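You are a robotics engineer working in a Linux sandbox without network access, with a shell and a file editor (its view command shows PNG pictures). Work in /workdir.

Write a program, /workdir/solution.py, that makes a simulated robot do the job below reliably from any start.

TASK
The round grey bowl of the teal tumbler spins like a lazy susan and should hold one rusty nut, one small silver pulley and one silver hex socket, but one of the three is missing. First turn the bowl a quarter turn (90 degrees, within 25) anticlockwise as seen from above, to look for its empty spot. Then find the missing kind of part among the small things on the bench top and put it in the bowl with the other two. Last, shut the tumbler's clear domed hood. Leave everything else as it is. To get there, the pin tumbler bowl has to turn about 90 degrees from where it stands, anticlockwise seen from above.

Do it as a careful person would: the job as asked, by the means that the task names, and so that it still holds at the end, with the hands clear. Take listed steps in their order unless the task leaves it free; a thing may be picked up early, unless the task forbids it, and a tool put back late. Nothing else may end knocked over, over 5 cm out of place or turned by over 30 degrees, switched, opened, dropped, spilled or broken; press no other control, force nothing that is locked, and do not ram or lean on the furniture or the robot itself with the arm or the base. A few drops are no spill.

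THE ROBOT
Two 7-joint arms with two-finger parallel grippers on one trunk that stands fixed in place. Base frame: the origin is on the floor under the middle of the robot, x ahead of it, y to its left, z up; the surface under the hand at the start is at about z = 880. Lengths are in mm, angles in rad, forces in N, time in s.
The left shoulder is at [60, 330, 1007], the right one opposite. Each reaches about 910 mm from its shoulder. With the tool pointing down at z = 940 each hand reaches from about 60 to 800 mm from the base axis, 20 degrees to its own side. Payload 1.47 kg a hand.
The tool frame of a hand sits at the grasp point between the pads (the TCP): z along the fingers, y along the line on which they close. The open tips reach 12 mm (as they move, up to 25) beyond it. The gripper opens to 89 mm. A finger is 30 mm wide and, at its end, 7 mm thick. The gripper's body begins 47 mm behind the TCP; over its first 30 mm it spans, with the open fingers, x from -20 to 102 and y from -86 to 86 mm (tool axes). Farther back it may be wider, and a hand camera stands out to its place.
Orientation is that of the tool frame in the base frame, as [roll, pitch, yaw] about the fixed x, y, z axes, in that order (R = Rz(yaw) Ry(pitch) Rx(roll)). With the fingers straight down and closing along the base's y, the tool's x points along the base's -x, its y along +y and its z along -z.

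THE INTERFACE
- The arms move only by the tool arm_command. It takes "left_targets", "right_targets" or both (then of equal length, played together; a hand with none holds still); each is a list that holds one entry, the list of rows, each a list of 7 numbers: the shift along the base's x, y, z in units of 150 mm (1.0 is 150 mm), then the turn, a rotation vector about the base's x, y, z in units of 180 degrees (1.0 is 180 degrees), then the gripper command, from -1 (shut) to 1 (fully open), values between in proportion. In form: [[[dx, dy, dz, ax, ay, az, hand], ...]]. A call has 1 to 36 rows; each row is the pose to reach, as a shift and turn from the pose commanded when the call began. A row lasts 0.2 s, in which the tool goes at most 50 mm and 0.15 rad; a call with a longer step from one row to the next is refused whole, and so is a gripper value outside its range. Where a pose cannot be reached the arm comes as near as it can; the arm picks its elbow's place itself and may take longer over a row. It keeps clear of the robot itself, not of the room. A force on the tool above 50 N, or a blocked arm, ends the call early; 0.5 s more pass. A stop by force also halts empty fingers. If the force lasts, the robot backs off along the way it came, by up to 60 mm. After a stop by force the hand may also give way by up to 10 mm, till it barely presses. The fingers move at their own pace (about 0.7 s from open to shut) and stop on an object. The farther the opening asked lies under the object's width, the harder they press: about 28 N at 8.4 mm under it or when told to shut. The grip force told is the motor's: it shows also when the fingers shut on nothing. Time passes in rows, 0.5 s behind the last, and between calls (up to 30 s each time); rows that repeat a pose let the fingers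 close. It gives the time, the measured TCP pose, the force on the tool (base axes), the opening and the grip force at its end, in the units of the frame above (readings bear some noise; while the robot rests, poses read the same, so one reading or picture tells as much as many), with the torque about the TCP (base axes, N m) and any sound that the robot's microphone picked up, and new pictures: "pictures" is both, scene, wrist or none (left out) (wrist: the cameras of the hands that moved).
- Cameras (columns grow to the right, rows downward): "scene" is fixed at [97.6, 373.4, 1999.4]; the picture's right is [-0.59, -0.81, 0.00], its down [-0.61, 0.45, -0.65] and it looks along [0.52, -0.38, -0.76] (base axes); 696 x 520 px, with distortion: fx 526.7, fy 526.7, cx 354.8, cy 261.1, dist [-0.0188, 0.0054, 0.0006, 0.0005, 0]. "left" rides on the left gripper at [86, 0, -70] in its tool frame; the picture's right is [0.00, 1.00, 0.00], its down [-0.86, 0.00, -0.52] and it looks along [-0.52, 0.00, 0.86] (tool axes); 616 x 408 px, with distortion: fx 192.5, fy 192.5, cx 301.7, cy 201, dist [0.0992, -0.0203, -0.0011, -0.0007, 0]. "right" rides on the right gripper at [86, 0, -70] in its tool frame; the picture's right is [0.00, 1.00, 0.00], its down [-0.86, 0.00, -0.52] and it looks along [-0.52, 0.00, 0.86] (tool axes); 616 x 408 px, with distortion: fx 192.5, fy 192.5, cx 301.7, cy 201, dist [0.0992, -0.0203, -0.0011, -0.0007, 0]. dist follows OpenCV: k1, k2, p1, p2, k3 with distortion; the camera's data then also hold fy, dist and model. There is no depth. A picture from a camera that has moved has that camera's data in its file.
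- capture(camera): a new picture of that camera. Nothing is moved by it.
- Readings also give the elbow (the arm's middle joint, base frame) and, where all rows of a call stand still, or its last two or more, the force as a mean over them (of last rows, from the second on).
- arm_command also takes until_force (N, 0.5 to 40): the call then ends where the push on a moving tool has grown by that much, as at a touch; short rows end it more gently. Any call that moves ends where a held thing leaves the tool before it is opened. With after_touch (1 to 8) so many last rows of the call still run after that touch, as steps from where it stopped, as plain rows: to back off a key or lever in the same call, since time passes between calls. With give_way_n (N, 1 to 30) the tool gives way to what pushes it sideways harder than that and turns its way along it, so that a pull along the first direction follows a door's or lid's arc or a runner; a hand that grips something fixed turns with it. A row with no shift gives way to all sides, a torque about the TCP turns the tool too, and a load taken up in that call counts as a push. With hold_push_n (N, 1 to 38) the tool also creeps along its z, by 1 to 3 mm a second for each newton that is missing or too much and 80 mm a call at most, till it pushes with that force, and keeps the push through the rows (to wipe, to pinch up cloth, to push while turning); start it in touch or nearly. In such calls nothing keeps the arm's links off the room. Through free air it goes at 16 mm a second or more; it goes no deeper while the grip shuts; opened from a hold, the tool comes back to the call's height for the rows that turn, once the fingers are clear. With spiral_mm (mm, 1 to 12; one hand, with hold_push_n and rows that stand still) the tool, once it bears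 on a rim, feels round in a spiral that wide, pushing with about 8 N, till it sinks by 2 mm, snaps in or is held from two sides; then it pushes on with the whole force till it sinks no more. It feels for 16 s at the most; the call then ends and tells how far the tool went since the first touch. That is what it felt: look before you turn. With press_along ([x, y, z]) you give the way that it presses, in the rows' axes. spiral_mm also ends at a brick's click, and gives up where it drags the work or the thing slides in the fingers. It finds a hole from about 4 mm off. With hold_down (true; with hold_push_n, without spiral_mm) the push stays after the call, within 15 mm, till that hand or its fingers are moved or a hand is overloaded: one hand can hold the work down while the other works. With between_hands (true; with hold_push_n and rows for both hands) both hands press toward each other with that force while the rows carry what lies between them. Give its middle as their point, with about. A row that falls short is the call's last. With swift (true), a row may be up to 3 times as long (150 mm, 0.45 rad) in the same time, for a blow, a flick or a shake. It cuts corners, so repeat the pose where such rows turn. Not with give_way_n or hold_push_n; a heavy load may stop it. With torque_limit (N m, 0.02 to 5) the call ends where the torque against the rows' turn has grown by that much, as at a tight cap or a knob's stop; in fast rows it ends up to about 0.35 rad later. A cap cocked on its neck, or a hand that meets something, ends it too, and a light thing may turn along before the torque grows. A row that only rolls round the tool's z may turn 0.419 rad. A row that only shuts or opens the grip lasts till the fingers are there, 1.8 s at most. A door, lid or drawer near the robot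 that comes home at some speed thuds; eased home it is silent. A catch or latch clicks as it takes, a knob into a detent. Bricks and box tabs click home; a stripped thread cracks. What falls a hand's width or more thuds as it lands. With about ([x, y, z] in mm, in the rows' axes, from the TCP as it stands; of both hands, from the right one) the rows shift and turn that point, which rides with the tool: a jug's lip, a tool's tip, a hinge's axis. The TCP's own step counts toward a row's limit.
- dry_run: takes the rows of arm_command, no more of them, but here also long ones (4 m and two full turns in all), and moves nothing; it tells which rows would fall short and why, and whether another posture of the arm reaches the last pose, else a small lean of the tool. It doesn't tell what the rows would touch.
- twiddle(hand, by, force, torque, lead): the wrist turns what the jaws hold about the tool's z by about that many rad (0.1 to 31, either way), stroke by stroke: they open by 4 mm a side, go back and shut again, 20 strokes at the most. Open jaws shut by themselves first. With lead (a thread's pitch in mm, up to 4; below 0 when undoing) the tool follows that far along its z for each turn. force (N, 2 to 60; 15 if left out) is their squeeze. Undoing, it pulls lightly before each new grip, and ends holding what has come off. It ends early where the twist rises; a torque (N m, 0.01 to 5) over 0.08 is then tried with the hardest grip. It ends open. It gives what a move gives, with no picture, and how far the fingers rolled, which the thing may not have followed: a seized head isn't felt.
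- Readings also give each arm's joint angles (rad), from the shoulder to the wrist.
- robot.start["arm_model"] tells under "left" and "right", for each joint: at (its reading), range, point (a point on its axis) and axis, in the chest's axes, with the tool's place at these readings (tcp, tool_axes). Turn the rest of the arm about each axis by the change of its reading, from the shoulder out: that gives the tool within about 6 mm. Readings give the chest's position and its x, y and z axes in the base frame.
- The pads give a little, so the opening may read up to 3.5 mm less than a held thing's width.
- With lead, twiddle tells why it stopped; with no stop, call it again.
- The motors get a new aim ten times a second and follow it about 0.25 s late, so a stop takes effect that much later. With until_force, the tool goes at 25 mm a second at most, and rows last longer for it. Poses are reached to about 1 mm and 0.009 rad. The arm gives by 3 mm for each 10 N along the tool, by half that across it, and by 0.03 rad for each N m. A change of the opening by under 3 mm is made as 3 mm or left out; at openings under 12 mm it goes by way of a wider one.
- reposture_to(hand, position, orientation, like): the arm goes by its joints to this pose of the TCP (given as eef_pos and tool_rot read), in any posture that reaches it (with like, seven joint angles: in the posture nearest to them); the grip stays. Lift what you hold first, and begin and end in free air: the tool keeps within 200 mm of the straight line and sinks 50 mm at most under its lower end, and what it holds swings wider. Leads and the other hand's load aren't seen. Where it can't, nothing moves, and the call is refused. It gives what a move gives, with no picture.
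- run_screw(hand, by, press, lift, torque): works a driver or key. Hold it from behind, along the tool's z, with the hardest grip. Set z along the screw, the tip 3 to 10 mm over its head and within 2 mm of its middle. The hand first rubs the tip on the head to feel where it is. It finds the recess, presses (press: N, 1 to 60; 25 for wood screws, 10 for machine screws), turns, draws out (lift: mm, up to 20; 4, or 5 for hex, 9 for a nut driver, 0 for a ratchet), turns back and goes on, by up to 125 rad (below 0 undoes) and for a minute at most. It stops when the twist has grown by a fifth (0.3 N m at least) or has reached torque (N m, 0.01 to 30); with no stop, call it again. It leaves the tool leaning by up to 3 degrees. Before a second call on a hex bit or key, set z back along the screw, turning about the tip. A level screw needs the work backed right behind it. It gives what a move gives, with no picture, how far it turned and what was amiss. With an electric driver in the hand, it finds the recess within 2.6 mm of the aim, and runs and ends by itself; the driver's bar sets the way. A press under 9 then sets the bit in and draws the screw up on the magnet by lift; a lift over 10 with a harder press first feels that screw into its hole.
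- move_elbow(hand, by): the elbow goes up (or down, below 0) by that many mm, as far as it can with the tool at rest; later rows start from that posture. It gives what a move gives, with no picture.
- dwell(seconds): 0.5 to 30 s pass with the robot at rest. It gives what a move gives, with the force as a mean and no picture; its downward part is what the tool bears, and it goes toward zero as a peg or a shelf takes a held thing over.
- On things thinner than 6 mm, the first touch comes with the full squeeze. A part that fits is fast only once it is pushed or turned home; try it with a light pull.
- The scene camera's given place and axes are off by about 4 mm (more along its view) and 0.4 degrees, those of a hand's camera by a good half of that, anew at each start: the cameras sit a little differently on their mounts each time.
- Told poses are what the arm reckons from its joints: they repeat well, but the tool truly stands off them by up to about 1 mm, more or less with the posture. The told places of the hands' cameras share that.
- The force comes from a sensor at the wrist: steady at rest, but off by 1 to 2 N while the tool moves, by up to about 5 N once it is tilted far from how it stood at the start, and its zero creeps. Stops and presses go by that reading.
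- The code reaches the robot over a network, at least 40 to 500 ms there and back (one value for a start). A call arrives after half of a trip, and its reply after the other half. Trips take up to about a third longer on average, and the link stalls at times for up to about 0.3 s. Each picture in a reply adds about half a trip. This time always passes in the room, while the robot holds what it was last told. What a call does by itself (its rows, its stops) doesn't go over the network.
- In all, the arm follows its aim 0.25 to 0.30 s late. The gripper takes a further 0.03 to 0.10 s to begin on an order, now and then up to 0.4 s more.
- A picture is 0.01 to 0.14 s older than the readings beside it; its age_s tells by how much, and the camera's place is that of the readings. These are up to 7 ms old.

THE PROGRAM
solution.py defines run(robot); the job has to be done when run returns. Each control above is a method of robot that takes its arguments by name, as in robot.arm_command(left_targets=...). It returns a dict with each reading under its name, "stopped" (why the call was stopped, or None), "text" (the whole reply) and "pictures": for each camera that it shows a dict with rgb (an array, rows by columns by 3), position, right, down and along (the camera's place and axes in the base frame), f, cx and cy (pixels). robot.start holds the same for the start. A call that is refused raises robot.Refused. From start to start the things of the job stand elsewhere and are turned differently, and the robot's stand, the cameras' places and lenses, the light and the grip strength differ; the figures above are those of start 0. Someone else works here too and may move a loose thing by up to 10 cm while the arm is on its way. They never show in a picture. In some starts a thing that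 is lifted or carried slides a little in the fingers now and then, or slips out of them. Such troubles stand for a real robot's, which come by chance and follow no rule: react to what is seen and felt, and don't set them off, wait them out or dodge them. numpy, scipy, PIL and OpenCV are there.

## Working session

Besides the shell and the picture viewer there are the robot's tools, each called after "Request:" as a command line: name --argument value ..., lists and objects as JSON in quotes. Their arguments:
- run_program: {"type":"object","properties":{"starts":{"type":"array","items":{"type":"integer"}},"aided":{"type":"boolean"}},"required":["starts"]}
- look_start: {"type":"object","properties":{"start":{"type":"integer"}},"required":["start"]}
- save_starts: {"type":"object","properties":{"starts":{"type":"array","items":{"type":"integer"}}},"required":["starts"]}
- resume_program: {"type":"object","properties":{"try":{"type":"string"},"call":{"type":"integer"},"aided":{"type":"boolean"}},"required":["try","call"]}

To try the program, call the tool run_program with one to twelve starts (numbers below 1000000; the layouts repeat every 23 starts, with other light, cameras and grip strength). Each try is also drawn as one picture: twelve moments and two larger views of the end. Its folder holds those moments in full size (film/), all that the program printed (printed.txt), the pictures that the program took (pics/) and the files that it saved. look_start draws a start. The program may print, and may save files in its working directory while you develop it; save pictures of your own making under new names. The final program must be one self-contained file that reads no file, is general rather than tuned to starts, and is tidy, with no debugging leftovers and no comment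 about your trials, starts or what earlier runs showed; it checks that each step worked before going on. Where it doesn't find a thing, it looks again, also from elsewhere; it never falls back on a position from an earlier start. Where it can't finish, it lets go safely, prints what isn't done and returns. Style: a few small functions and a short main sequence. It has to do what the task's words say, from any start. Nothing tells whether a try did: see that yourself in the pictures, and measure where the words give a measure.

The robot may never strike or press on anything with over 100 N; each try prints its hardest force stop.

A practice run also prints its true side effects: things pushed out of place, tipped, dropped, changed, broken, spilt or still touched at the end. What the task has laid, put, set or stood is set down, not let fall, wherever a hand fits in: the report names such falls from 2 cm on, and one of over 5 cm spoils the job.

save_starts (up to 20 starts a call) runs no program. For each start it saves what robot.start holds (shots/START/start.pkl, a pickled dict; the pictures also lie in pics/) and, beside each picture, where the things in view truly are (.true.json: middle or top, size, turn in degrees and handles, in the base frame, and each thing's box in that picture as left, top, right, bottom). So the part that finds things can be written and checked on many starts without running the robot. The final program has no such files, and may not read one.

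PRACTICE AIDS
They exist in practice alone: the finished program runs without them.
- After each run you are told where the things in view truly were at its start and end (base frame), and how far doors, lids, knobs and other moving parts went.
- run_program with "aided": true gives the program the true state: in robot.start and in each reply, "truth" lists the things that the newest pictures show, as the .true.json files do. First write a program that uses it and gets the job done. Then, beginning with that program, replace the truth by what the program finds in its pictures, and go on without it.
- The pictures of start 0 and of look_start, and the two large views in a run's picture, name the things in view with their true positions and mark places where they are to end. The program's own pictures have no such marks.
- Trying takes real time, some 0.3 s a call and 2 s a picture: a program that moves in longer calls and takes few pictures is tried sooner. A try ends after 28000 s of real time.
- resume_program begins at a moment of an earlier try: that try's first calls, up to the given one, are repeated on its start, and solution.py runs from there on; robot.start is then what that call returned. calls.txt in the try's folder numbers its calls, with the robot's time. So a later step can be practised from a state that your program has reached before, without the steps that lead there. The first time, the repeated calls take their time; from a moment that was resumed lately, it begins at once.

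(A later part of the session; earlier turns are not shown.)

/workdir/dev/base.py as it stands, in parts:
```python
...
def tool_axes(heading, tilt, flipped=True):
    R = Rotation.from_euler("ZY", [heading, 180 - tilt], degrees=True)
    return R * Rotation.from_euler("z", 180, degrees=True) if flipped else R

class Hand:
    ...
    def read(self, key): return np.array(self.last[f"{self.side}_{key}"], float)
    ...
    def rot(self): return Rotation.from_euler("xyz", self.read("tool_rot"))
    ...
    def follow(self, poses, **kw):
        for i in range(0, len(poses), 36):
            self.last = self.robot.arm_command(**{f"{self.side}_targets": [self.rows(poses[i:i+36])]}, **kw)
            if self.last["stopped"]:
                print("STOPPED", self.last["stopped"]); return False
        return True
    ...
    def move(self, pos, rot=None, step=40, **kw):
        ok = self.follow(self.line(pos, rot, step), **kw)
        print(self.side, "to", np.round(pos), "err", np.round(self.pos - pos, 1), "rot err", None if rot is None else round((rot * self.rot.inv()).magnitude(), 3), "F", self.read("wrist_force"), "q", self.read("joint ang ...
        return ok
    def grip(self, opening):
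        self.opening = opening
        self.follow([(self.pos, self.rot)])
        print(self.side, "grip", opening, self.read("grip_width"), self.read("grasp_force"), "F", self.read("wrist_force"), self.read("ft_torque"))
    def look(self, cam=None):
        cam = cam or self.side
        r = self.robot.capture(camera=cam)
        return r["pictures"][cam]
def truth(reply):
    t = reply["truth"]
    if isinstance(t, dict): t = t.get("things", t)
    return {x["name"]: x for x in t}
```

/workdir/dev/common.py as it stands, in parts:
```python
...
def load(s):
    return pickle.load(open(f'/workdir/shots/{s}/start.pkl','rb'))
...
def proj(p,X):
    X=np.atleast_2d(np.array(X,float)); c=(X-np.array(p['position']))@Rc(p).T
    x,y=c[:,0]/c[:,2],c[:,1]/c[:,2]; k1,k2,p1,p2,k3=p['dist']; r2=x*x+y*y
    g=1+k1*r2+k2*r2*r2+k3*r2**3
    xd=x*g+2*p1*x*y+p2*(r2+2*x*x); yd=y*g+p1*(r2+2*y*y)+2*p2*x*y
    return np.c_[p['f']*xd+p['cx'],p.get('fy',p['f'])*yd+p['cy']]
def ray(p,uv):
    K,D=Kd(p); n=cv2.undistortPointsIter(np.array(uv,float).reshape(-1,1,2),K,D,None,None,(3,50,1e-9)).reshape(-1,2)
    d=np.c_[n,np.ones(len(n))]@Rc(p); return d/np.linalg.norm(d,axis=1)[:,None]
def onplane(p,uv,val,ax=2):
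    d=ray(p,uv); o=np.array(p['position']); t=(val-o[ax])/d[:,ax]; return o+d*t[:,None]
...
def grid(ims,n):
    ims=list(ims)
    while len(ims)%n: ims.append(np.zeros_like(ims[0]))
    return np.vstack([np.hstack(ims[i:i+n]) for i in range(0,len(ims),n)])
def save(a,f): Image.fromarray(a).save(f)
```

Request:
run_program --starts '[2]' --aided true

```text
start 2: the program ran to its end; ended at 36 s after 39 calls; force stops 0; side effects: none; picture: runs/003_start2/film.png
truly, at the start (base frame, mm): pin tumbler bowl middle [664.0, 130.0, 988.0], turned to -0.0 degrees (shut 0.0, open 360.0); sixteen millimeter hex socket middle [431.0, -46.0, 897.0], turned 10.0 degrees; pin tumbler bowl floor top [664.0, 130.0, 976.0], turned -90.0 degrees; pin tumbler hood middle [766.0, 130.0, 1227.0], turned to 110.0 degrees (shut 0.0, open 110.0); settled yellow quart paint can middle [425.0, -450.0, 941.0], turned -90.0 degrees; powder coat oven door middle [535.0, 570.0, 1068.0], turned to -0.0 degrees (shut 0.0, open 85.0); paint shaker lid middle [659.0, -250.0, 1124.0], turned to -0.0 degrees (shut 0.0, open 110.0); paint shaker timer dial middle [541.0, -332.0, 924.0], turned to 0.0 degrees (shut 0.0, open 120.0); powder coat oven timer dial middle [531.0, 448.0, 924.0], turned to 0.0 degrees (shut 0.0, open 120.0); lead screw coupler middle [558.0, 300.0, 892.0], turned 90.0 degrees; paint shaker cradle middle [664.0, -250.0, 998.0], slid to -0.0 (shut -30.0, open 30.0); pin tumbler start button middle [556.0, 190.0, 905.0], slid to -0.0 (shut 0.0, open 3.0); paint shaker start button middle [546.0, -170.0, 905.0], slid to -0.0 (shut 0.0, open 3.0); powder coat oven heat dial middle [531.0, 570.0, 924.0], turned to 0.0 degrees (shut 0.0, open 120.0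); belt pulley middle [634.0, 130.0, 984.0], turned 90.0 degrees
truly, at the end (base frame, mm): pin tumbler bowl middle [664.0, 130.0, 988.0], turned to -0.0 degrees (shut 0.0, open 360.0); sixteen millimeter hex socket middle [431.0, -46.0, 897.0], turned 10.0 degrees; pin tumbler bowl floor top [664.0, 130.0, 976.0], turned -90.0 degrees; pin tumbler hood middle [766.0, 130.0, 1227.0], turned to 110.0 degrees (shut 0.0, open 110.0); settled yellow quart paint can middle [425.0, -450.0, 941.0], turned -90.0 degrees; paint shaker lid middle [659.0, -250.0, 1124.0], turned to -0.0 degrees (shut 0.0, open 110.0); belt pulley middle [634.0, 130.0, 984.0], turned 90.0 degrees; pin tumbler start button middle [556.0, 190.0, 905.0], slid to -0.0 (shut 0.0, open 3.0); lead screw coupler middle [558.0, 300.0, 892.0], turned 90.0 degrees; powder coat oven door middle [535.0, 570.0, 1068.0], turned to -0.0 degrees (shut 0.0, open 85.0); paint shaker timer dial middle [541.0, -332.0, 924.0], turned to 0.0 degrees (shut 0.0, open 120.0); powder coat oven timer dial middle [531.0, 448.0, 924.0], turned to 0.0 degrees (shut 0.0, open 120.0); pin tumbler timer dial middle [551.0, 68.0, 924.0], turned to 0.0 degrees (shut 0.0, open 120.0); paint shaker cradle middle [664.0, -250.0, 998.0], slid to -0.0 (shut -30.0, open 30.0); paint shaker start button middle [546.0, -170.0, 905.0], slid to -0.0 (shut 0.0, open 3.0); pin tumbler middle [670.0, 130.0, 990.0], turned -90.0 degrees
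truly, parts that move: pin tumbler bowl turns from 0 (shut) to 360 (open) degrees: -0 at the start, -0 to -0 on the way, -0 at the end; pin tumbler hood turns from 0 (shut) to 110 (open) degrees: 110 at the start, 110 to 110 on the way, 110 at the end; powder coat oven door turns from 0 (shut) to 85 (open) degrees: -0 at the start, -0 to -0 on the way, -0 at the end; paint shaker lid turns from 0 (shut) to 110 (open) degrees: -0 at the start, -0 to -0 on the way, -0 at the end; paint shaker timer dial turns from 0 (shut) to 120 (open) degrees: 0 at the start, 0 to 0 on the way, 0 at the end; powder coat oven timer dial turns from 0 (shut) to 120 (open) degrees: 0 at the start, 0 to 0 on the way, 0 at the end; paint shaker cradle slides from -30 (shut) to 30 (open) mm: -0 at the start, -0 to -0 on the way, -0 at the end; pin tumbler start button slides from 0 (shut) to 3 (open) mm: -0 at the start, -0 to -0 on the way, -0 at the end
 0.4] q [ 1.161 -0.26  -0.607  1.513 -0.155  1.84   0.529] elbow [  73.9  373.1 1301. ] t 11.9
left to [ 464.  130. 1180.] err [0.3 0.1 0.3] rot err 0.01 F [-0.4  0.2  0.1] q [ 0.927 -0.654 -0.204  2.398 -1.143  0.799  1.302] elbow [ -13.9  446.  1270.9] t 14.4
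left to [ 604.  130. 1100.] err [0.4 0.2 0.5] rot err 0.007 F [ 0.4  0.2 -0.3] q [ 1.052 -0.066 -0.616  1.941 -0.429  0.735  0.672] elbow [  97.9  325.3 1302. ] t 16.2
left to [ 624.  130. 1065.] err [-0.7  0.  -0.6] rot err 0.007 F [ 0.3 -0.4  0. ] q [ 1.021  0.026 -0.634  1.962 -0.356  0.621  0.628] elbow [ 113.1  304.  1298.8] t 17.7
left to [ 464.  130. 1180.] err [-0.8  0.   0. ] rot err 0.009 F [ 0.6 -0.3  0.2] q [ 0.941 -0.658 -0.209  2.398 -1.152  0.812  1.314] elbow [ -12.9  448.  1270.2] t 19.7
left to [ 514.  130. 1330.] err [ 0.7 -0.3  0.4] rot err 0.007 F [ 0.2 -0.1 -0.6] q [ 0.808 -0.548 -0.169  2.176 -1.737  0.674  1.665] elbow [  -8.1  413.8 1283.9] t 21.3
left to [ 654.  130. 1350.] err [-0.3 -0.2 -0.7] rot err 0.002 F [ 0.4  0.  -0.4] q [ 0.756 -0.112 -0.372  1.733 -1.751  0.396  1.723] elbow [  85.1  332.8 1304. ] t 23.1
left to [ 514.  130. 1330.] err [-0.2  0.6  0.3] rot err 0.004 F [ 0.3 -0.2 -0.3] q [ 0.826 -0.555 -0.18   2.183 -1.747  0.684  1.677] elbow [  -8.1  417.8 1283.1] t 25.1
left to [ 414.  260. 1230.] err [-0.5 -0.3 -0.7] rot err 0.007 F [ 0.4 -0.2 -0.1] q [ 0.922 -1.112 -0.279  2.496 -1.031  0.991  0.929] elbow [ -73.9  529.9 1182. ] t 26.9
right to [ 327 -300 1230] err [ 0.4 -0.7  0.2] rot err 0.003 F [-0.1 -0.1 -0.3] q [ 2.522 -1.267 -0.314  1.546 -0.815  2.724 -3.06 ] elbow [ 285.  -471.  1141.9] t 30.3
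right to [ 327 -300 1230] err [ 0.2 -0.7  0.3] rot err 1.553 F [-0.1  0.   0.1] q [ 2.525 -1.267 -0.312  1.545 -0.815  2.728 -3.072] elbow [ 284.7 -469.9 1141.9] t 31.2
right to [ 430 -200 1200] err [-102.9 -100.7   30.2] rot err 1.968 F [-0.1 -0.1  0.1] q [ 2.525 -1.267 -0.312  1.545 -0.815  2.728 -3.072] elbow [ 284.7 -469.9 1141.9] t 32.1
right to [ 371.  -46. 1130.] err [ -43.9 -254.7  100.2] rot err 1.806 F [-0.2  0.1  0.1] q [ 2.525 -1.267 -0.312  1.545 -0.815  2.728 -3.072] elbow [ 284.7 -469.9 1141.9] t 33.2
right to [ 391.  -46. 1030.] err [ -63.9 -254.6  200.2] rot err 1.806 F [-0.3  0.1  0.1] q [ 2.525 -1.267 -0.312  1.545 -0.815  2.728 -3.072] elbow [ 284.7 -469.9 1141.9] t 34.6
right to [401. -46. 970.] err [ -73.5 -253.2  259.1] rot err 1.806 F [ 0.  -0.2  0.1] q [ 2.527 -1.269 -0.316  1.55  -0.817  2.726 -3.07 ] elbow [ 285.9 -469.7 1141.9] t 35.8
```

```bash
cd /workdir; ls runs/003_start2 runs/003_start2/pics; head -c 3000 runs/003_start2/printed.txt; python - <<'EOF'
import sys; sys.path.insert(0,'dev')
from common import *
fs=sorted(glob.glob('runs/003_start2/pics/*left.png'))[1:10]
print(fs)
save(grid([np.array(Image.open(f).convert('RGB')) for f in fs],3),'dev/a.png')
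EOF
```

```text
runs/003_start2:
calls.txt
film
film.png
pics
printed.txt
solution.py

runs/003_start2/pics:
000_left.json
000_left.png
000_right.json
000_right.png
000_scene.json
000_scene.png
002_left.json
002_left.png
004_left.json
004_left.png
005_scene.json
005_scene.png
012_left.json
012_left.png
014_left.json
014_left.png
015_scene.json
015_scene.png
017_left.json
017_left.png
020_left.json
020_left.png
023_left.json
023_left.png
024_scene.json
024_scene.png
027_left.json
027_left.png
032_right.json
032_right.png
034_right.json
034_right.png
035_scene.json
035_scene.png
036_left.json
036_left.png
038_right.json
038_right.png
039_left.json
039_left.png
041_right.json
041_right.png
042_scene.json
042_scene.png
043_left.json
043_left.png
<class 'list'> [{'name': 'pin tumbler bowl', 'centre': [664.0, 130.0, 988.0], 'moves': 'turns', 'axis': [0.0, 0.0, 1.0], 'pivot': [664.0, 130.0, 970.0], 'now': -0.0, 'shut_open': [0.0, 360.0]}, {'name': 'sixteen millimeter hex socket', 'centre': [431.0, -46.0, 897.0], 'size': [25.0, 25.0, 34.0], 'yaw': 10.0, 'tilt
left to [ 464.  190. 1200.] err [-0.1 -0.3  0.3] rot err 0.003 F [ 0.3  0.1 -0.2] q [ 2.019 -0.473 -1.192  1.414 -0.461  1.885 -2.423] elbow [ 154.1  414.  1276.8] t 1.6
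left to [ 554.  130. 1130.] err [-0.1 -0.3 -0.3] rot err 0.002 F [0.1 0.1 0.1] q [ 2.62  -0.578 -1.724  1.243 -0.581  1.763 -2.4  ] elbow [ 230.9  367.9 1248.1] t 3.3
time_s: 3.3
left_eef_pos: [553.9, 129.7, 1129.7]
left_tool_rot: [3.142, -0.002, -3.141]
left_wrist_force: [0.1, 0.1, 0.1]
left_ft_torque: [-0.02, 0.0, 0.01]
left_grip_width: 88.9
left_grasp_force: 0.1
left_joint angles: [2.62, -0.578, -1.724, 1.243, -0.581, 1.763, -2.4]
left_elbow: [230.9, 367.9, 1248.1]
right_eef_pos: [326.6, -330.1, 1229.0]
right_tool_rot: [-3.14, 0.0, 3.141]
right_wrist_force: [0.0, -0.1, 0.0]
right_ft_torque: [0.0, 0.0, 0.0]
right_grip_width: 88.9
right_grasp_force: 0.2
right_joint angles: [1.054, -0.702, -0.497, 1.731, -0.351, 2.025, -2.639]
right_elbow: [6.0, -476.0, 1261.1]
left joints allow a turn about the tool's z of: [0.873, -5.585]
chest position: [-0.0, -0.1, 1006.9]
chest axes: [[1.0, -0.0001, 0.0], [0.0001, 1.0, 0.0], [0.0, 0.0, 1.0]]
left to [ 414.  190. 1220.] err [-0.4  1.6  0.3] rot err 0.006 F [0.  0.2 0. ] q [ 1.826 -0.517 -0.93   1.492 -0.442  1.937 -2.346] elbow [ 130.   432.9 1277.1] t 5.4
left to [ 414.  190. 1220.] err [ 1.  -0.6 -0.2] rot err 0.006 F [0.1 0.  0.2] q [ 1.433 -0.318 -0.789  1.503 -0.236  1.861 -0.974] elbow [  89.   391.2 1296.9] t 8.7
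left to [ 414.  190. 1220.] err [-0.3 -0.3 -0.5] rot err 0.005 F [-0.3 -0.4  0.4] q [ 1.161 -0.26  -0.607  1.513 -0.155  1.84   0.529] elbow [  73.9  373.1 1301. ] t 11.9
left to [ 464.  130. 1180.] err [0.3 0.1 0.3] rot err 0.01 F [-0.4  0.2  0.1] q [ 0.927 -0.654 -0.204  2.398 -1.143  0.799  1.302] elbow [ -13.9  446.  1270.9] t 14.4
left to [ 604.  130. 1100.] err [0.4 0.2 0.5] rot err 0.007 F [ 0.4  0.2 -0.3] q [ 1.052 -0.066 -0.616  1.941 -0.429  0.735  0.672] elbow [  97.9  325.3 1302. ] t 16.2
left to [ 624.  130. 1065.] err [-0.7  0.  -0.6] rot err 0.007 F [ 0.3 -0.4  0. ] q [ 1.021  0.026 -0.634  1.962 -0.356  0.621  0.628] elbow [ 113.1  304.  1298.8] t 17.7
left to [ 464.  130. 1180.] err [-0.8  0.   0. ] rot err 0.009 F [ 0.6 -0.3  0.2] q [ 0.941 -0.658 -0.209  2.398 -1.152  0.812  1.314] elbow [ -12.9  448.  1270.2] t 19.7
left to [ 514.  130. 1330.] err [ 0.7 -0.3  0.4] rot err 0.007 F [ 0.2 -0.1 -0.6] q [ 0.808 -0.548 -0.169  2.176 -1.737  0.674  1.665] elbow [  -8.1  413.8 1283.9] t 21.3
left to [ 654.  130. 1350.] err [-0.3 -0.2 -0.7] rot err 0.002 F [ 0.4  0.  -0.4] q [ 0.756 -0.112 -0.372  1.733 -1.751  0.396  1.723] elbow [  85.1  332.8 1304. ] t 23.1
left to [ 514.  130. 1330.] err [-0.2  0.6  0.['runs/003_start2/pics/002_left.png', 'runs/003_start2/pics/004_left.png', 'runs/003_start2/pics/012_left.png', 'runs/003_start2/pics/014_left.png', 'runs/003_start2/pics/017_left.png', 'runs/003_start2/pics/020_left.png', 'runs/003_start2/pics/023_left.png', 'runs/003_start2/pics/027_left.png', 'runs/003_start2/pics/036_left.png']
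```

View /workdir/dev/a.png

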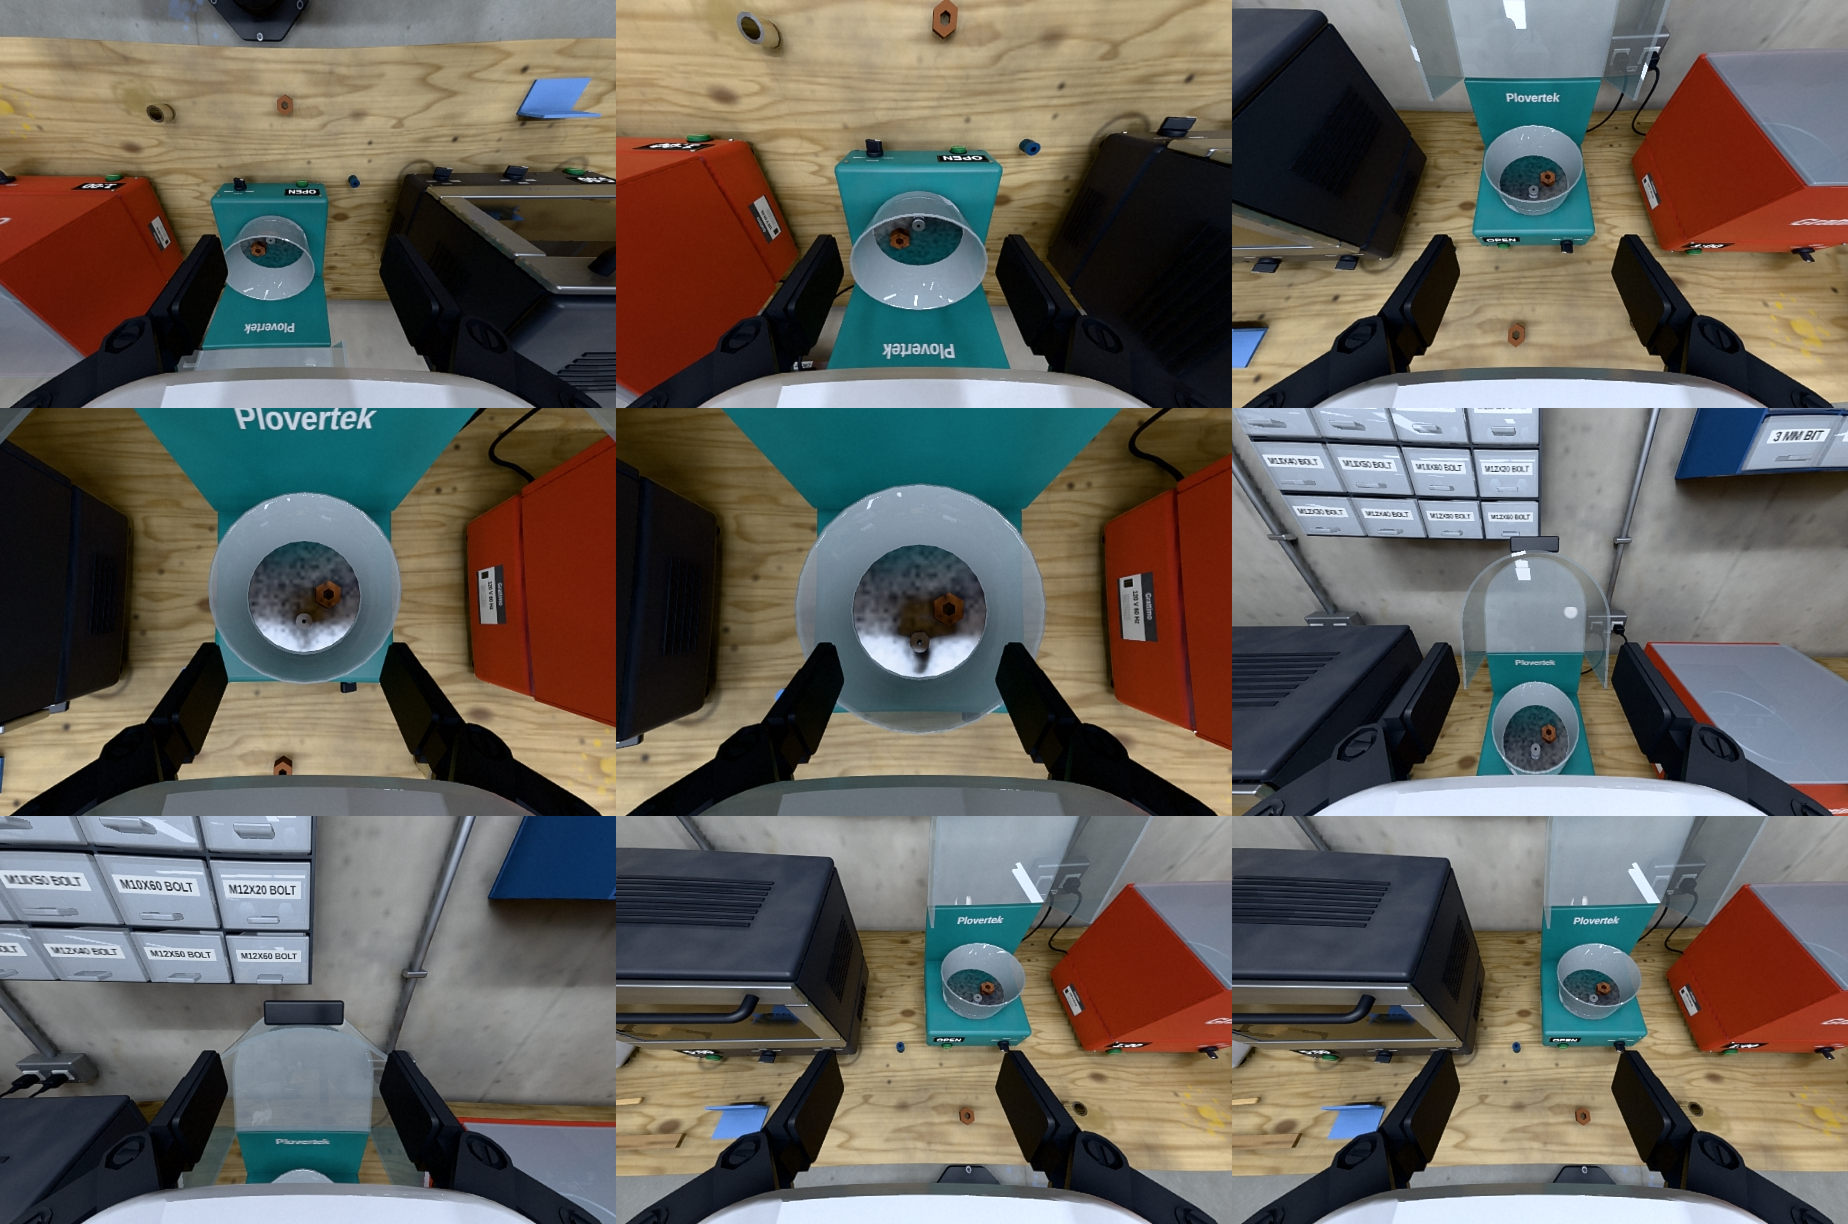

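```bash
cd /workdir; cat >> dev/common.py <<'EOF'
def pic(path):
    p=json.load(open(path.replace('.png','.json'))); p['rgb']=np.array(Image.open(path).convert('RGB'))
    for k in('position','right','down','along','dist'): p[k]=np.array(p[k],float)
    return p
def zoom(p,box,s):
    x0,y0,x1,y1=box
    M=np.array([[s,0,-s*x0],[0,s,-s*y0]],float)
    return cv2.warpAffine(p['rgb'],M,(int((x1-x0)*s),int((y1-y0)*s)),flags=cv2.INTER_CUBIC)
def ortho(p,x0,x1,y0,y1,z,res=1.0):
    xs=np.arange(x1,x0,-res); ys=np.arange(y1,y0,-res)
    X,Y=np.meshgrid(xs,ys,indexing='ij'); uv=proj(p,np.c_[X.ravel(),Y.ravel(),np.full(X.size,z)]).reshape(*X.shape,2).astype(np.float32)
    return cv2.remap(p['rgb'],uv[...,0],uv[...,1],cv2.INTER_CUBIC)
def tri(pp):
    A=np.zeros((3,3));r=np.zeros(3);L=[]
    for p,uv in pp:
        d=ray(p,[uv])[0]; o=p['position']; M=np.eye(3)-np.outer(d,d);A+=M;r+=M@o;L.append((M,o))
    X=np.linalg.solve(A,r); return X,[round(float(np.linalg.norm(M@(X-o))),1) for M,o in L]
EOF
python - <<'EOF'
import sys; sys.path.insert(0,'dev')
from common import *
from scipy.optimize import least_squares, minimize
from scipy.ndimage import map_coordinates, gaussian_gradient_magnitude
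P={n:pic(f'runs/003_start2/pics/{n:03d}_left.png') for n in (2,4,12,14,17,20,23,27)}
B=np.array([664,130,0.])
a=np.linspace(0,2*np.pi,180,endpoint=False)
G={n:sum(gaussian_gradient_magnitude(p['rgb'][...,c].astype(float),0.8) for c in range(3)) for n,p in P.items()}
def sc(v,ns=(4,12,14,17,27)):
    X=np.c_[B[0]+v[0]+v[2]*np.cos(a),B[1]+v[1]+v[2]*np.sin(a),np.full(180,v[3])]
    return -sum(np.sqrt(map_coordinates(G[n],proj(P[n],X).T[::-1],order=1)).mean() for n in ns)
for rr,zz in (((70,90),(1020,1060)),((55,75),(970,990))):
    res=sorted((sc([0,0,r,z]),r,z) for r in np.arange(*rr,1.) for z in np.arange(*zz,1.))[:3]
    print(res); r=minimize(sc,[0,0,res[0][1],res[0][2]],method='Nelder-Mead',options=dict(initial_simplex=np.array([0,0,res[0][1],res[0][2]])+np.vstack([np.zeros(4),np.eye(4)]))); print(r.x,r.fun)
save(grid([zoom(P[17],(160,60,460,360),3),zoom(P[23],(200,130,400,330),4.5),zoom(P[12],(200,60,400,260),4.5),zoom(P[20],(200,110,400,310),4.5)],2),'dev/a.png')
EOF
```

```text
[(np.float64(-34.72972261243821), np.float64(82.0), np.float64(1041.0)), (np.float64(-34.642515463246035), np.float64(82.0), np.float64(1040.0)), (np.float64(-33.62521973225604), np.float64(82.0), np.float64(1039.0))]
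[   2.20925516   -1.29885746   82.79326183 1037.13150062] -39.446498887078874
[(np.float64(-35.063700207280164), np.float64(69.0), np.float64(972.0)), (np.float64(-34.93311148715054), np.float64(69.0), np.float64(971.0)), (np.float64(-34.504188505698714), np.float64(68.0), np.float64(973.0))]
[  2.30539706  -1.26960815  67.02394802 973.290442  ] -41.33253280241432
```

View /workdir/dev/a.png

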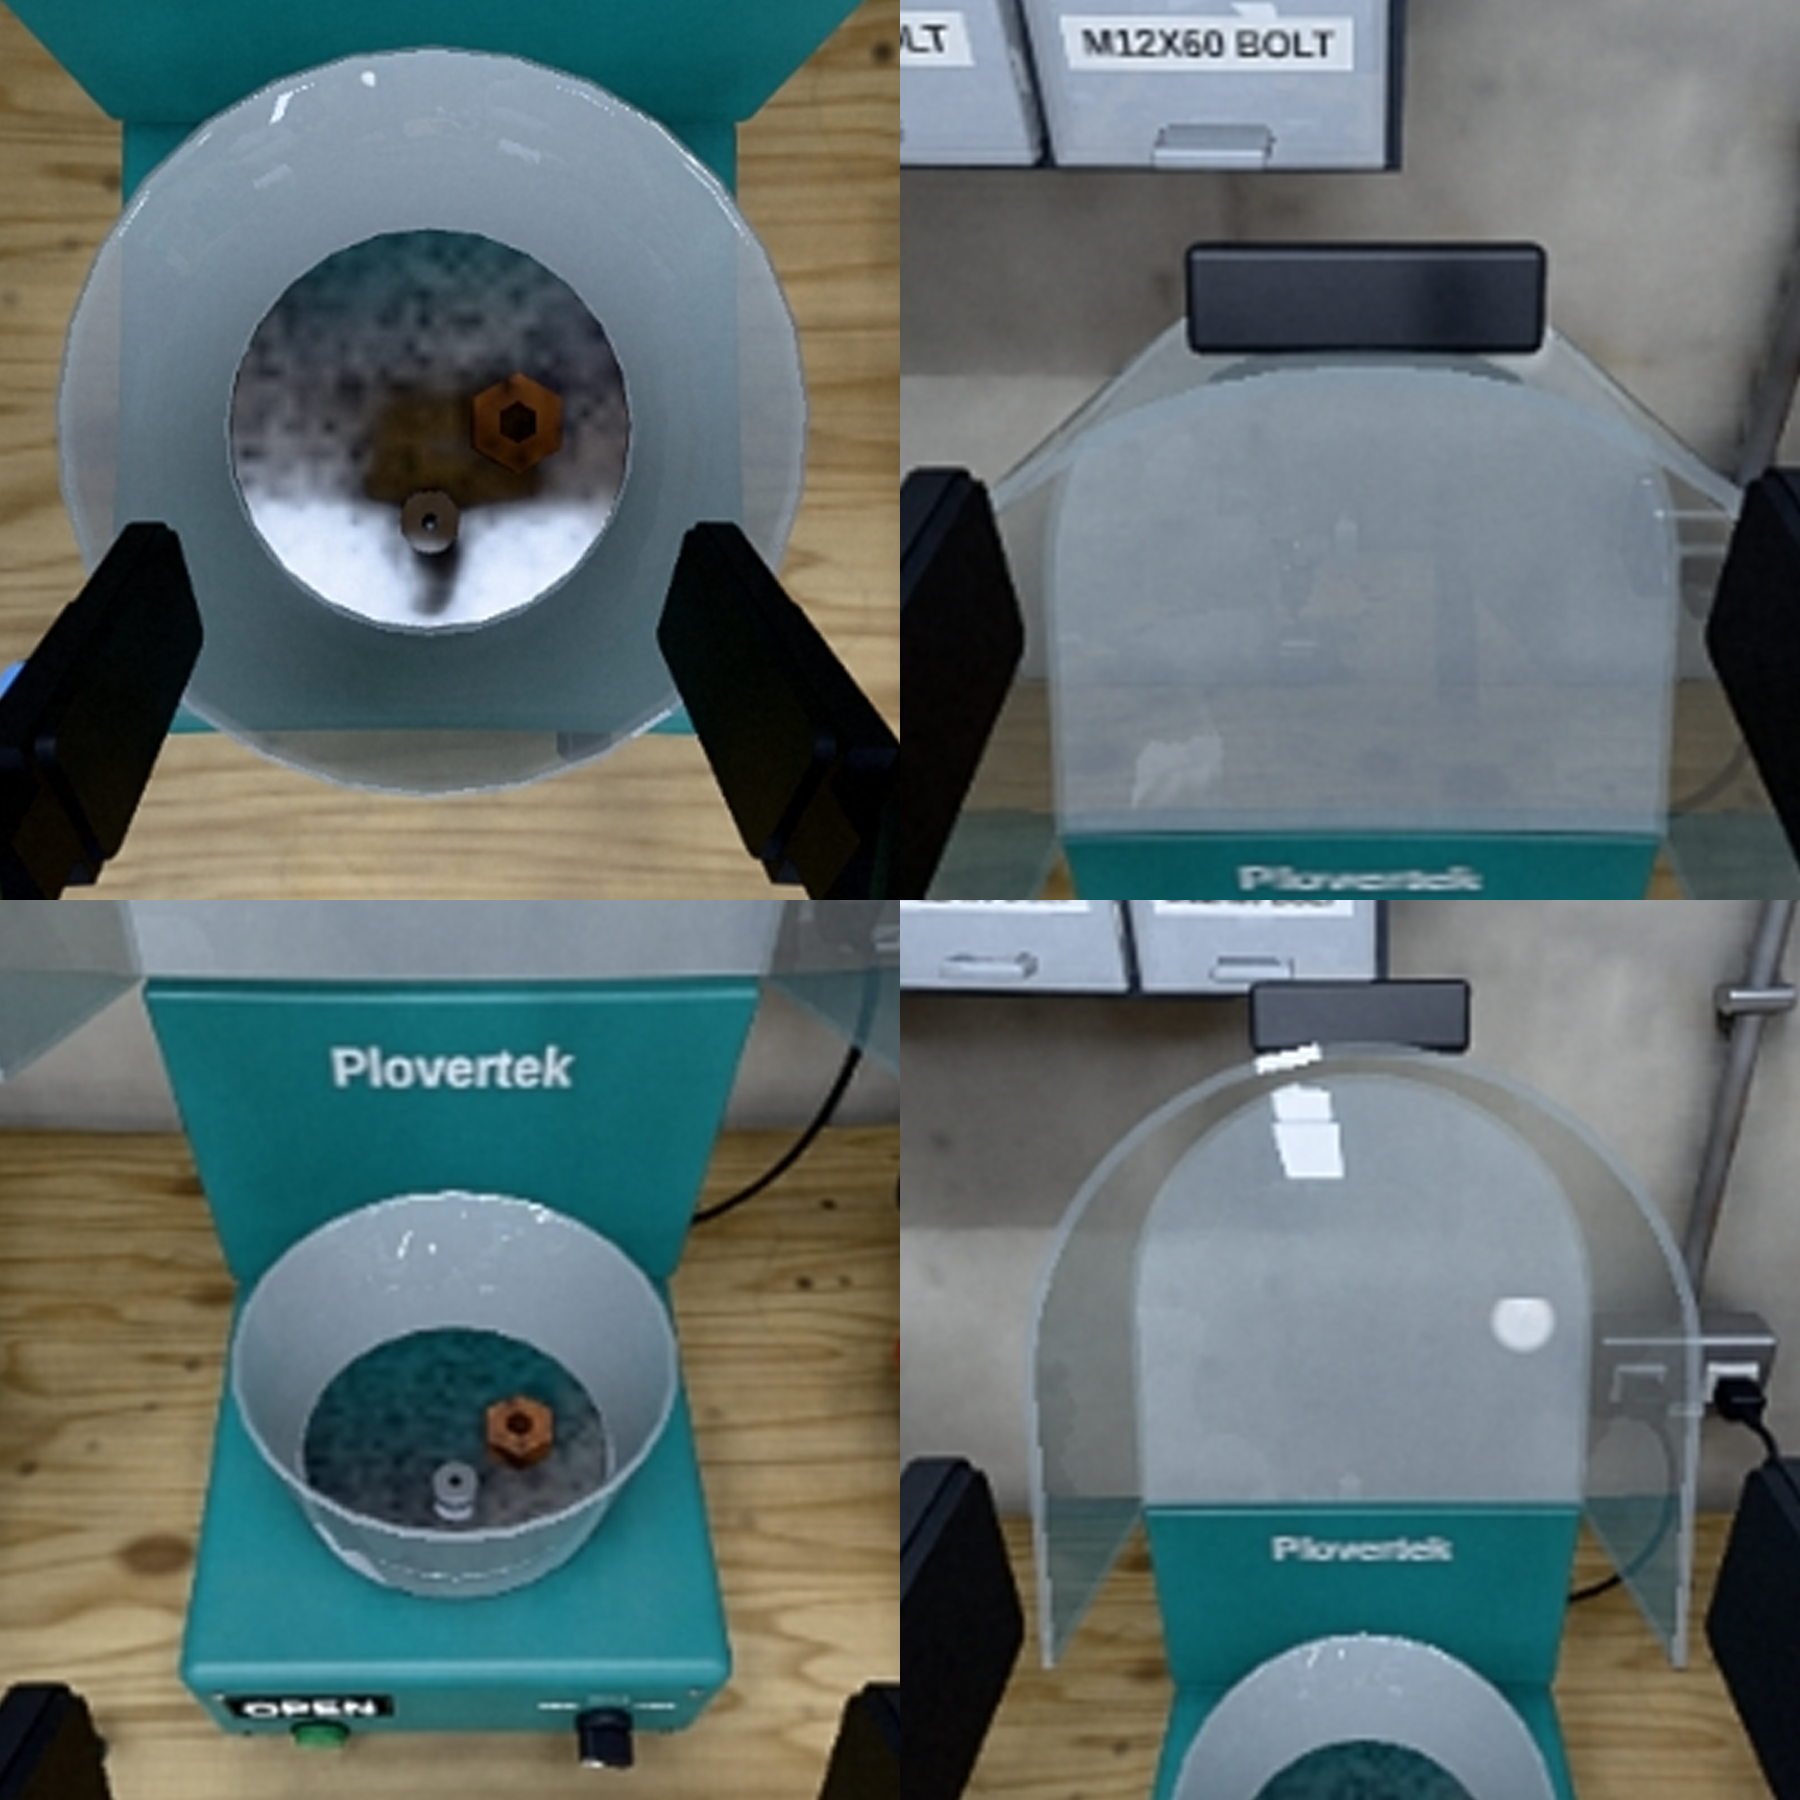

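```bash
cd /workdir; python - <<'EOF'
import sys; sys.path.insert(0,'dev')
from common import *
P={n:pic(f'runs/003_start2/pics/{n:03d}_left.png') for n in (2,4,12,14,17,20,23,27)}
B=np.array([664,130,0.])
def a23(u,v): return (P[23],(200+(u-900)/4.5,130+v/4.5))
def a20(u,v): return (P[20],(200+(u-900)/4.5,110+(v-900)/4.5))
def a12(u,v): return (P[12],(200+(u)/4.5,60+(v-900)/4.5))
def a17(u,v): return (P[17],(160+(u)/3,60+(v)/3))
for n,pp in dict(tabTL=[a23(1186,243),a20(1250,980)],tabTR=[a23(1547,243),a20(1470,980)],tabBL=[a23(1188,353),a20(1252,1053)],tabBR=[a23(1543,353),a20(1467,1053)],
   backL=[a23(1058,831),a20(1143,1502),a12(143,980)],backR=[a23(1667,831),a20(1583,1502),a12(760,980)],
   footL=[a12(238,1283),a17(122,121),a20(1172,1688)],footR=[a12(667,1278),a17(738,122),a20(1552,1686)],
   nut=[a12(519,1421),a17(517,423)],pul=[a12(455,1480),a17(430,521)]).items():
    X,e=tri(pp); print(n,(X-B).round(1),e)
for n,uv in dict(frontL=(183,1668),frontR=(732,1664)).items(): print(n,onplane(a12(*uv)[0],[a12(*uv)[1]],966)-B)
for uv in [(1048,1667),(1680,1667)]: print(onplane(P[20],[a20(*uv)[1]],1146)-B)
# shaker, oven
p=P[12]
print('shaker foot',onplane(p,[(1633-1232,165),(1655-1232,255)],885)-B,'oven foot',onplane(p,[(1427-1232,160),(1397-1232,250)],890)-B)
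print('oven top',[tri([(P[12],(1322-1232,12)),(P[27],(826-616,868-816))])[0]-B])
print('wall',onplane(p,[(1440-1232,112),(1660-1232,112)],880)-B,'edge',onplane(P[27],[(250,357),(400,358)],880)-B)
S=[pic(f'runs/003_start2/pics/{n:03d}_scene.png') for n in (5,15,24)]
save(grid([zoom(S[0],(100,220,500,520),2),zoom(S[1],(100,220,500,520),2),zoom(S[2],(100,220,500,520),2),zoom(S[2],(420,0,820,300),2)],2),'dev/a.png')
EOF
```

```text
tabTL [  70.3   33.3 1360.6] [0.0, 0.0]
tabTR [  71.4  -35.9 1360.1] [0.2, 0.2]
tabBL [  62.6   33.6 1340.4] [0.1, 0.1]
tabBR [  63.3  -35.7 1340. ] [0.5, 0.5]
backL [ 102.2  107.1 1108.7] [1.1, 0.6, 1.4]
backR [ 103.3 -110.4 1107.4] [1.5, 0.4, 2.0]
footL [110.1 109.  960.2] [1.6, 1.3, 2.8]
footR [ 106.9 -109.2  965.5] [1.6, 1.3, 2.9]
nut [  1.3 -28.  992.7] [0.1, 0.1]
pul [-28.5  -1.1 993.5] [0.3, 0.3]
frontL [[-96.86821262 105.24154881 966.        ]]
frontR [[ -96.98228604 -108.32999888  966.        ]]
[[ -16.72449733  109.59641717 1146.        ]]
[[ -17.41926883 -112.22054008 1146.        ]]
shaker foot [[ 112.04659265 -262.13982549  885.        ]
 [-119.56280899 -245.33830032  885.        ]] oven foot [[ 127.60868947  273.06654448  890.        ]
 [-105.85774114  270.75736527  890.        ]]
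oven top [array([ 152.64076035,  290.93032548, 1149.53245496])]
wall [[ 327.68514541  285.43817445  880.        ]
 [ 318.70173852 -392.72705541  880.        ]] edge [[-336.56530618  221.57126974  880.        ]
 [-337.6752092   -48.47082498  880.        ]]
```

View /workdir/dev/a.png

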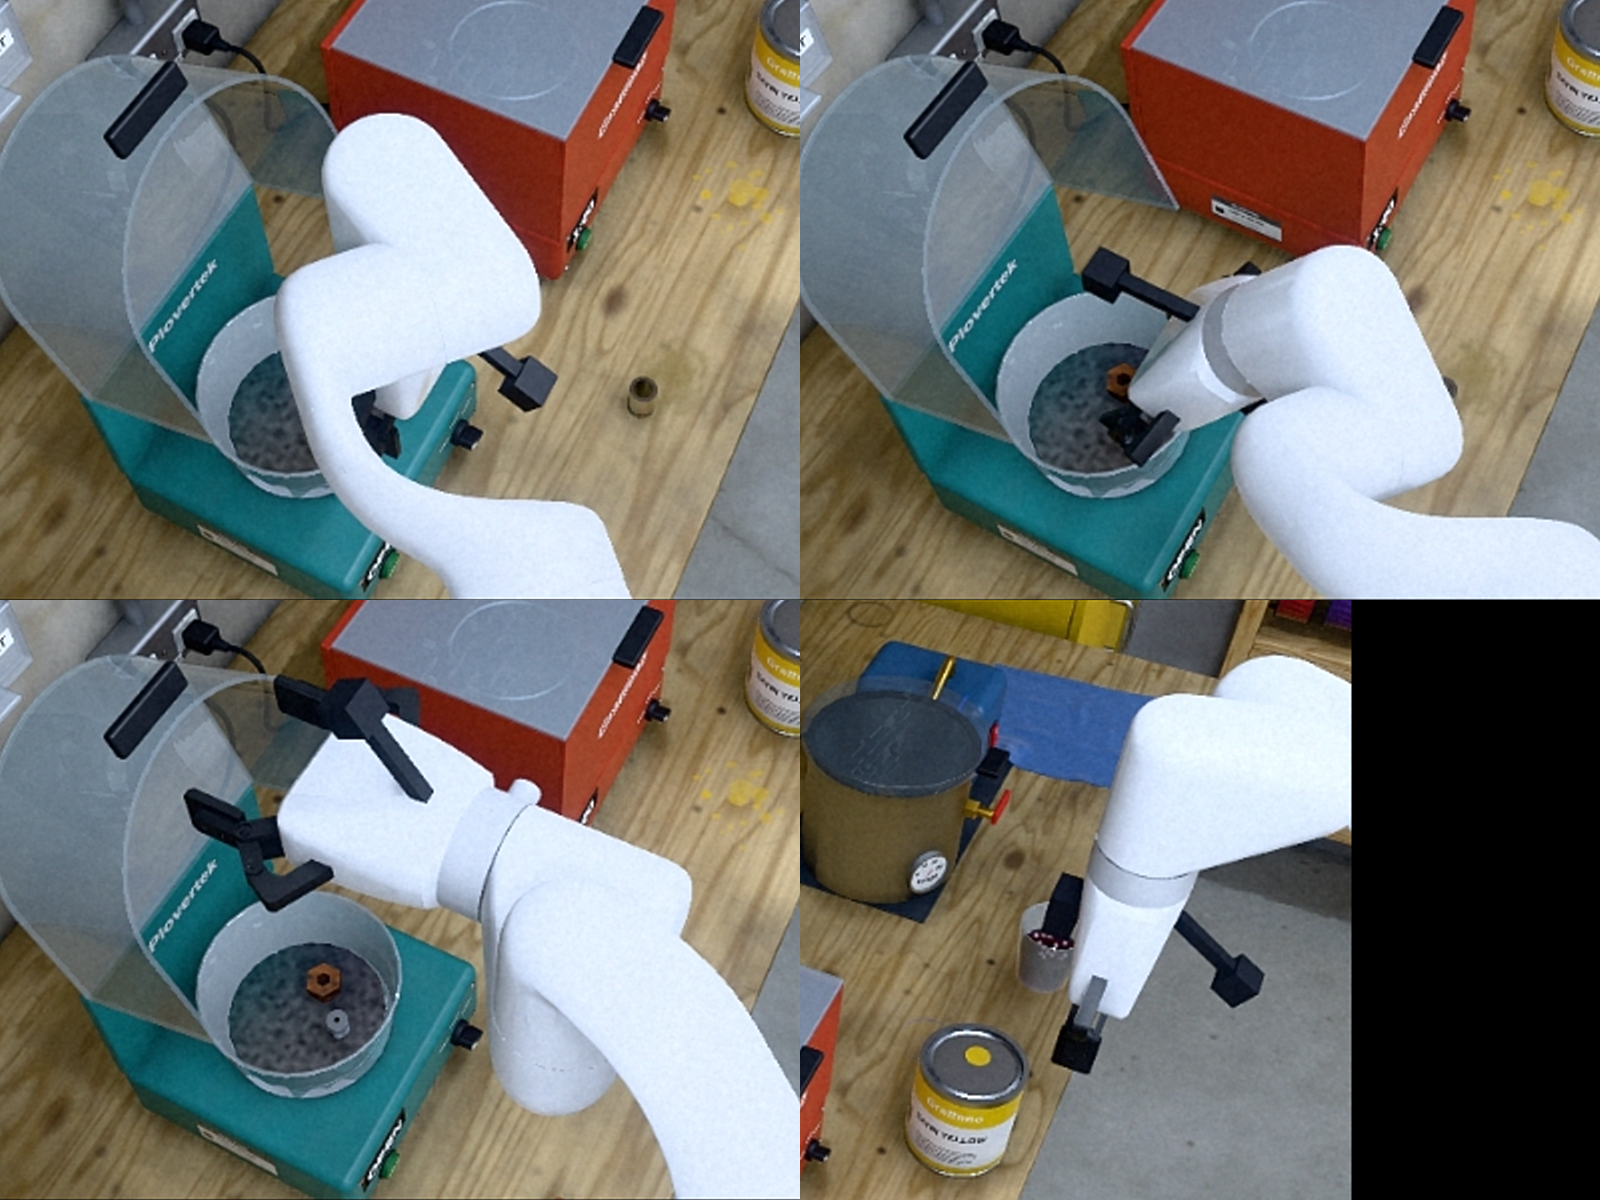

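```bash
cd /workdir; cat > dev/e2.py <<'EOF'
def rim_pose(B, phi):
    turn = Rotation.from_euler("z", phi, degrees=True)
    return B + turn.apply([80.5, 0, 1036]), turn * Rotation.from_euler("y", 10, degrees=True) * tool_axes(90, 0)
def tab_pose(B, ang):
    tilt = 55 + 25 * ang / 110
    R = tool_axes(0, tilt)
    return B + [106, 0, 1101] + Rotation.from_euler("y", ang, degrees=True).apply([-227, 0, -118]) - R.apply([0, 0, 7]), R
def run(robot):
    T = truth(robot.start)
    B = np.array(T["pin tumbler bowl"]["centre"]) * [1, 1, 0]
    L, R = Hand(robot, "left"), Hand(robot, "right")
    R.move([327, -300, 1230], tool_axes(-90, 0, False))
    R.move([327, -300, 1230], tool_axes(0, 0, True))
    L.move([380, 130, 1150], tool_axes(-90, 0, True))
    R.move([380, -60, 1150], tool_axes(75, 90, True))
    for w in (89, 60, 45, 35, 25, 0):
        L.grip(w); R.look(); L.look()
    L.grip(35)
    L.move([380, 130, 1150], tool_axes(0, 0, True)); R.look()
    R.move([327, -300, 1230], tool_axes(0, 35, True))
    L.grip(89)
    for a0, a1 in ((150, 195), (150, 195)):
        L.move(B + [-200, 0, 1180], tool_axes(0, 60, True)); L.look()
        L.opening = 30
        p, Q = rim_pose(B, a0)
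        L.move(p - Q.apply([0, 0, 70]) + [-80, 0, 0], Q)
        L.move(p - Q.apply([0, 0, 70]), Q)
        L.move(p, Q, step=20); L.look()
        L.grip(0); L.look("scene")
        for k in range(3):
            L.follow([rim_pose(B, a) for a in np.linspace(a0 + 15 * k + 3, a0 + 15 * k + 15, 5)])
            print("F", L.read("wrist_force"), L.read("ft_torque"), L.read("grip_width"), L.read("joint angles"))
        L.look("scene")
        print(truth(robot.capture(camera="scene"))["pin tumbler bowl"]["now"])
        L.grip(30)
        p, Q = rim_pose(B, a1)
        L.move(p - Q.apply([0, 0, 70]), Q)
        L.move(p - Q.apply([0, 0, 70]) + [-80, 0, 0], Q)
        print(truth(robot.capture(camera="scene"))["pin tumbler bowl"]["now"])
        L.opening = 89
    L.move(B + [-200, 0, 1180], tool_axes(0, 60, True)); L.look()
    p, Q = tab_pose(B, 110)
    L.move(p - Q.apply([0, 0, 180]), Q)
    L.move(p - Q.apply([0, 0, 60]), Q); L.look()
    L.move(p, Q, step=15); L.look()
    L.grip(0); L.look()
    for a in range(110, 0, -10):
        L.follow([tab_pose(B, x) for x in np.linspace(a - 2.5, a - 10, 4)])
        print(a - 10, "F", L.read("wrist_force"), L.read("ft_torque"), L.read("grip_width"), L.read("joint angles"), truth(robot.capture(camera="left")).get("pin tumbler hood", {}).get("now"), [l for l in L.last["text"].split("\n") if "sound" in l or "heard" in l])
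    print(L.last["text"]); L.look("scene")
    L.grip(89)
    L.move(L.pos - L.rot.apply([0, 0, 100])); L.look()
    L.move(B + [-250, 0, 1150]); L.look()
EOF
cat dev/base.py dev/e2.py > solution.py
```

```text
(no output)
```

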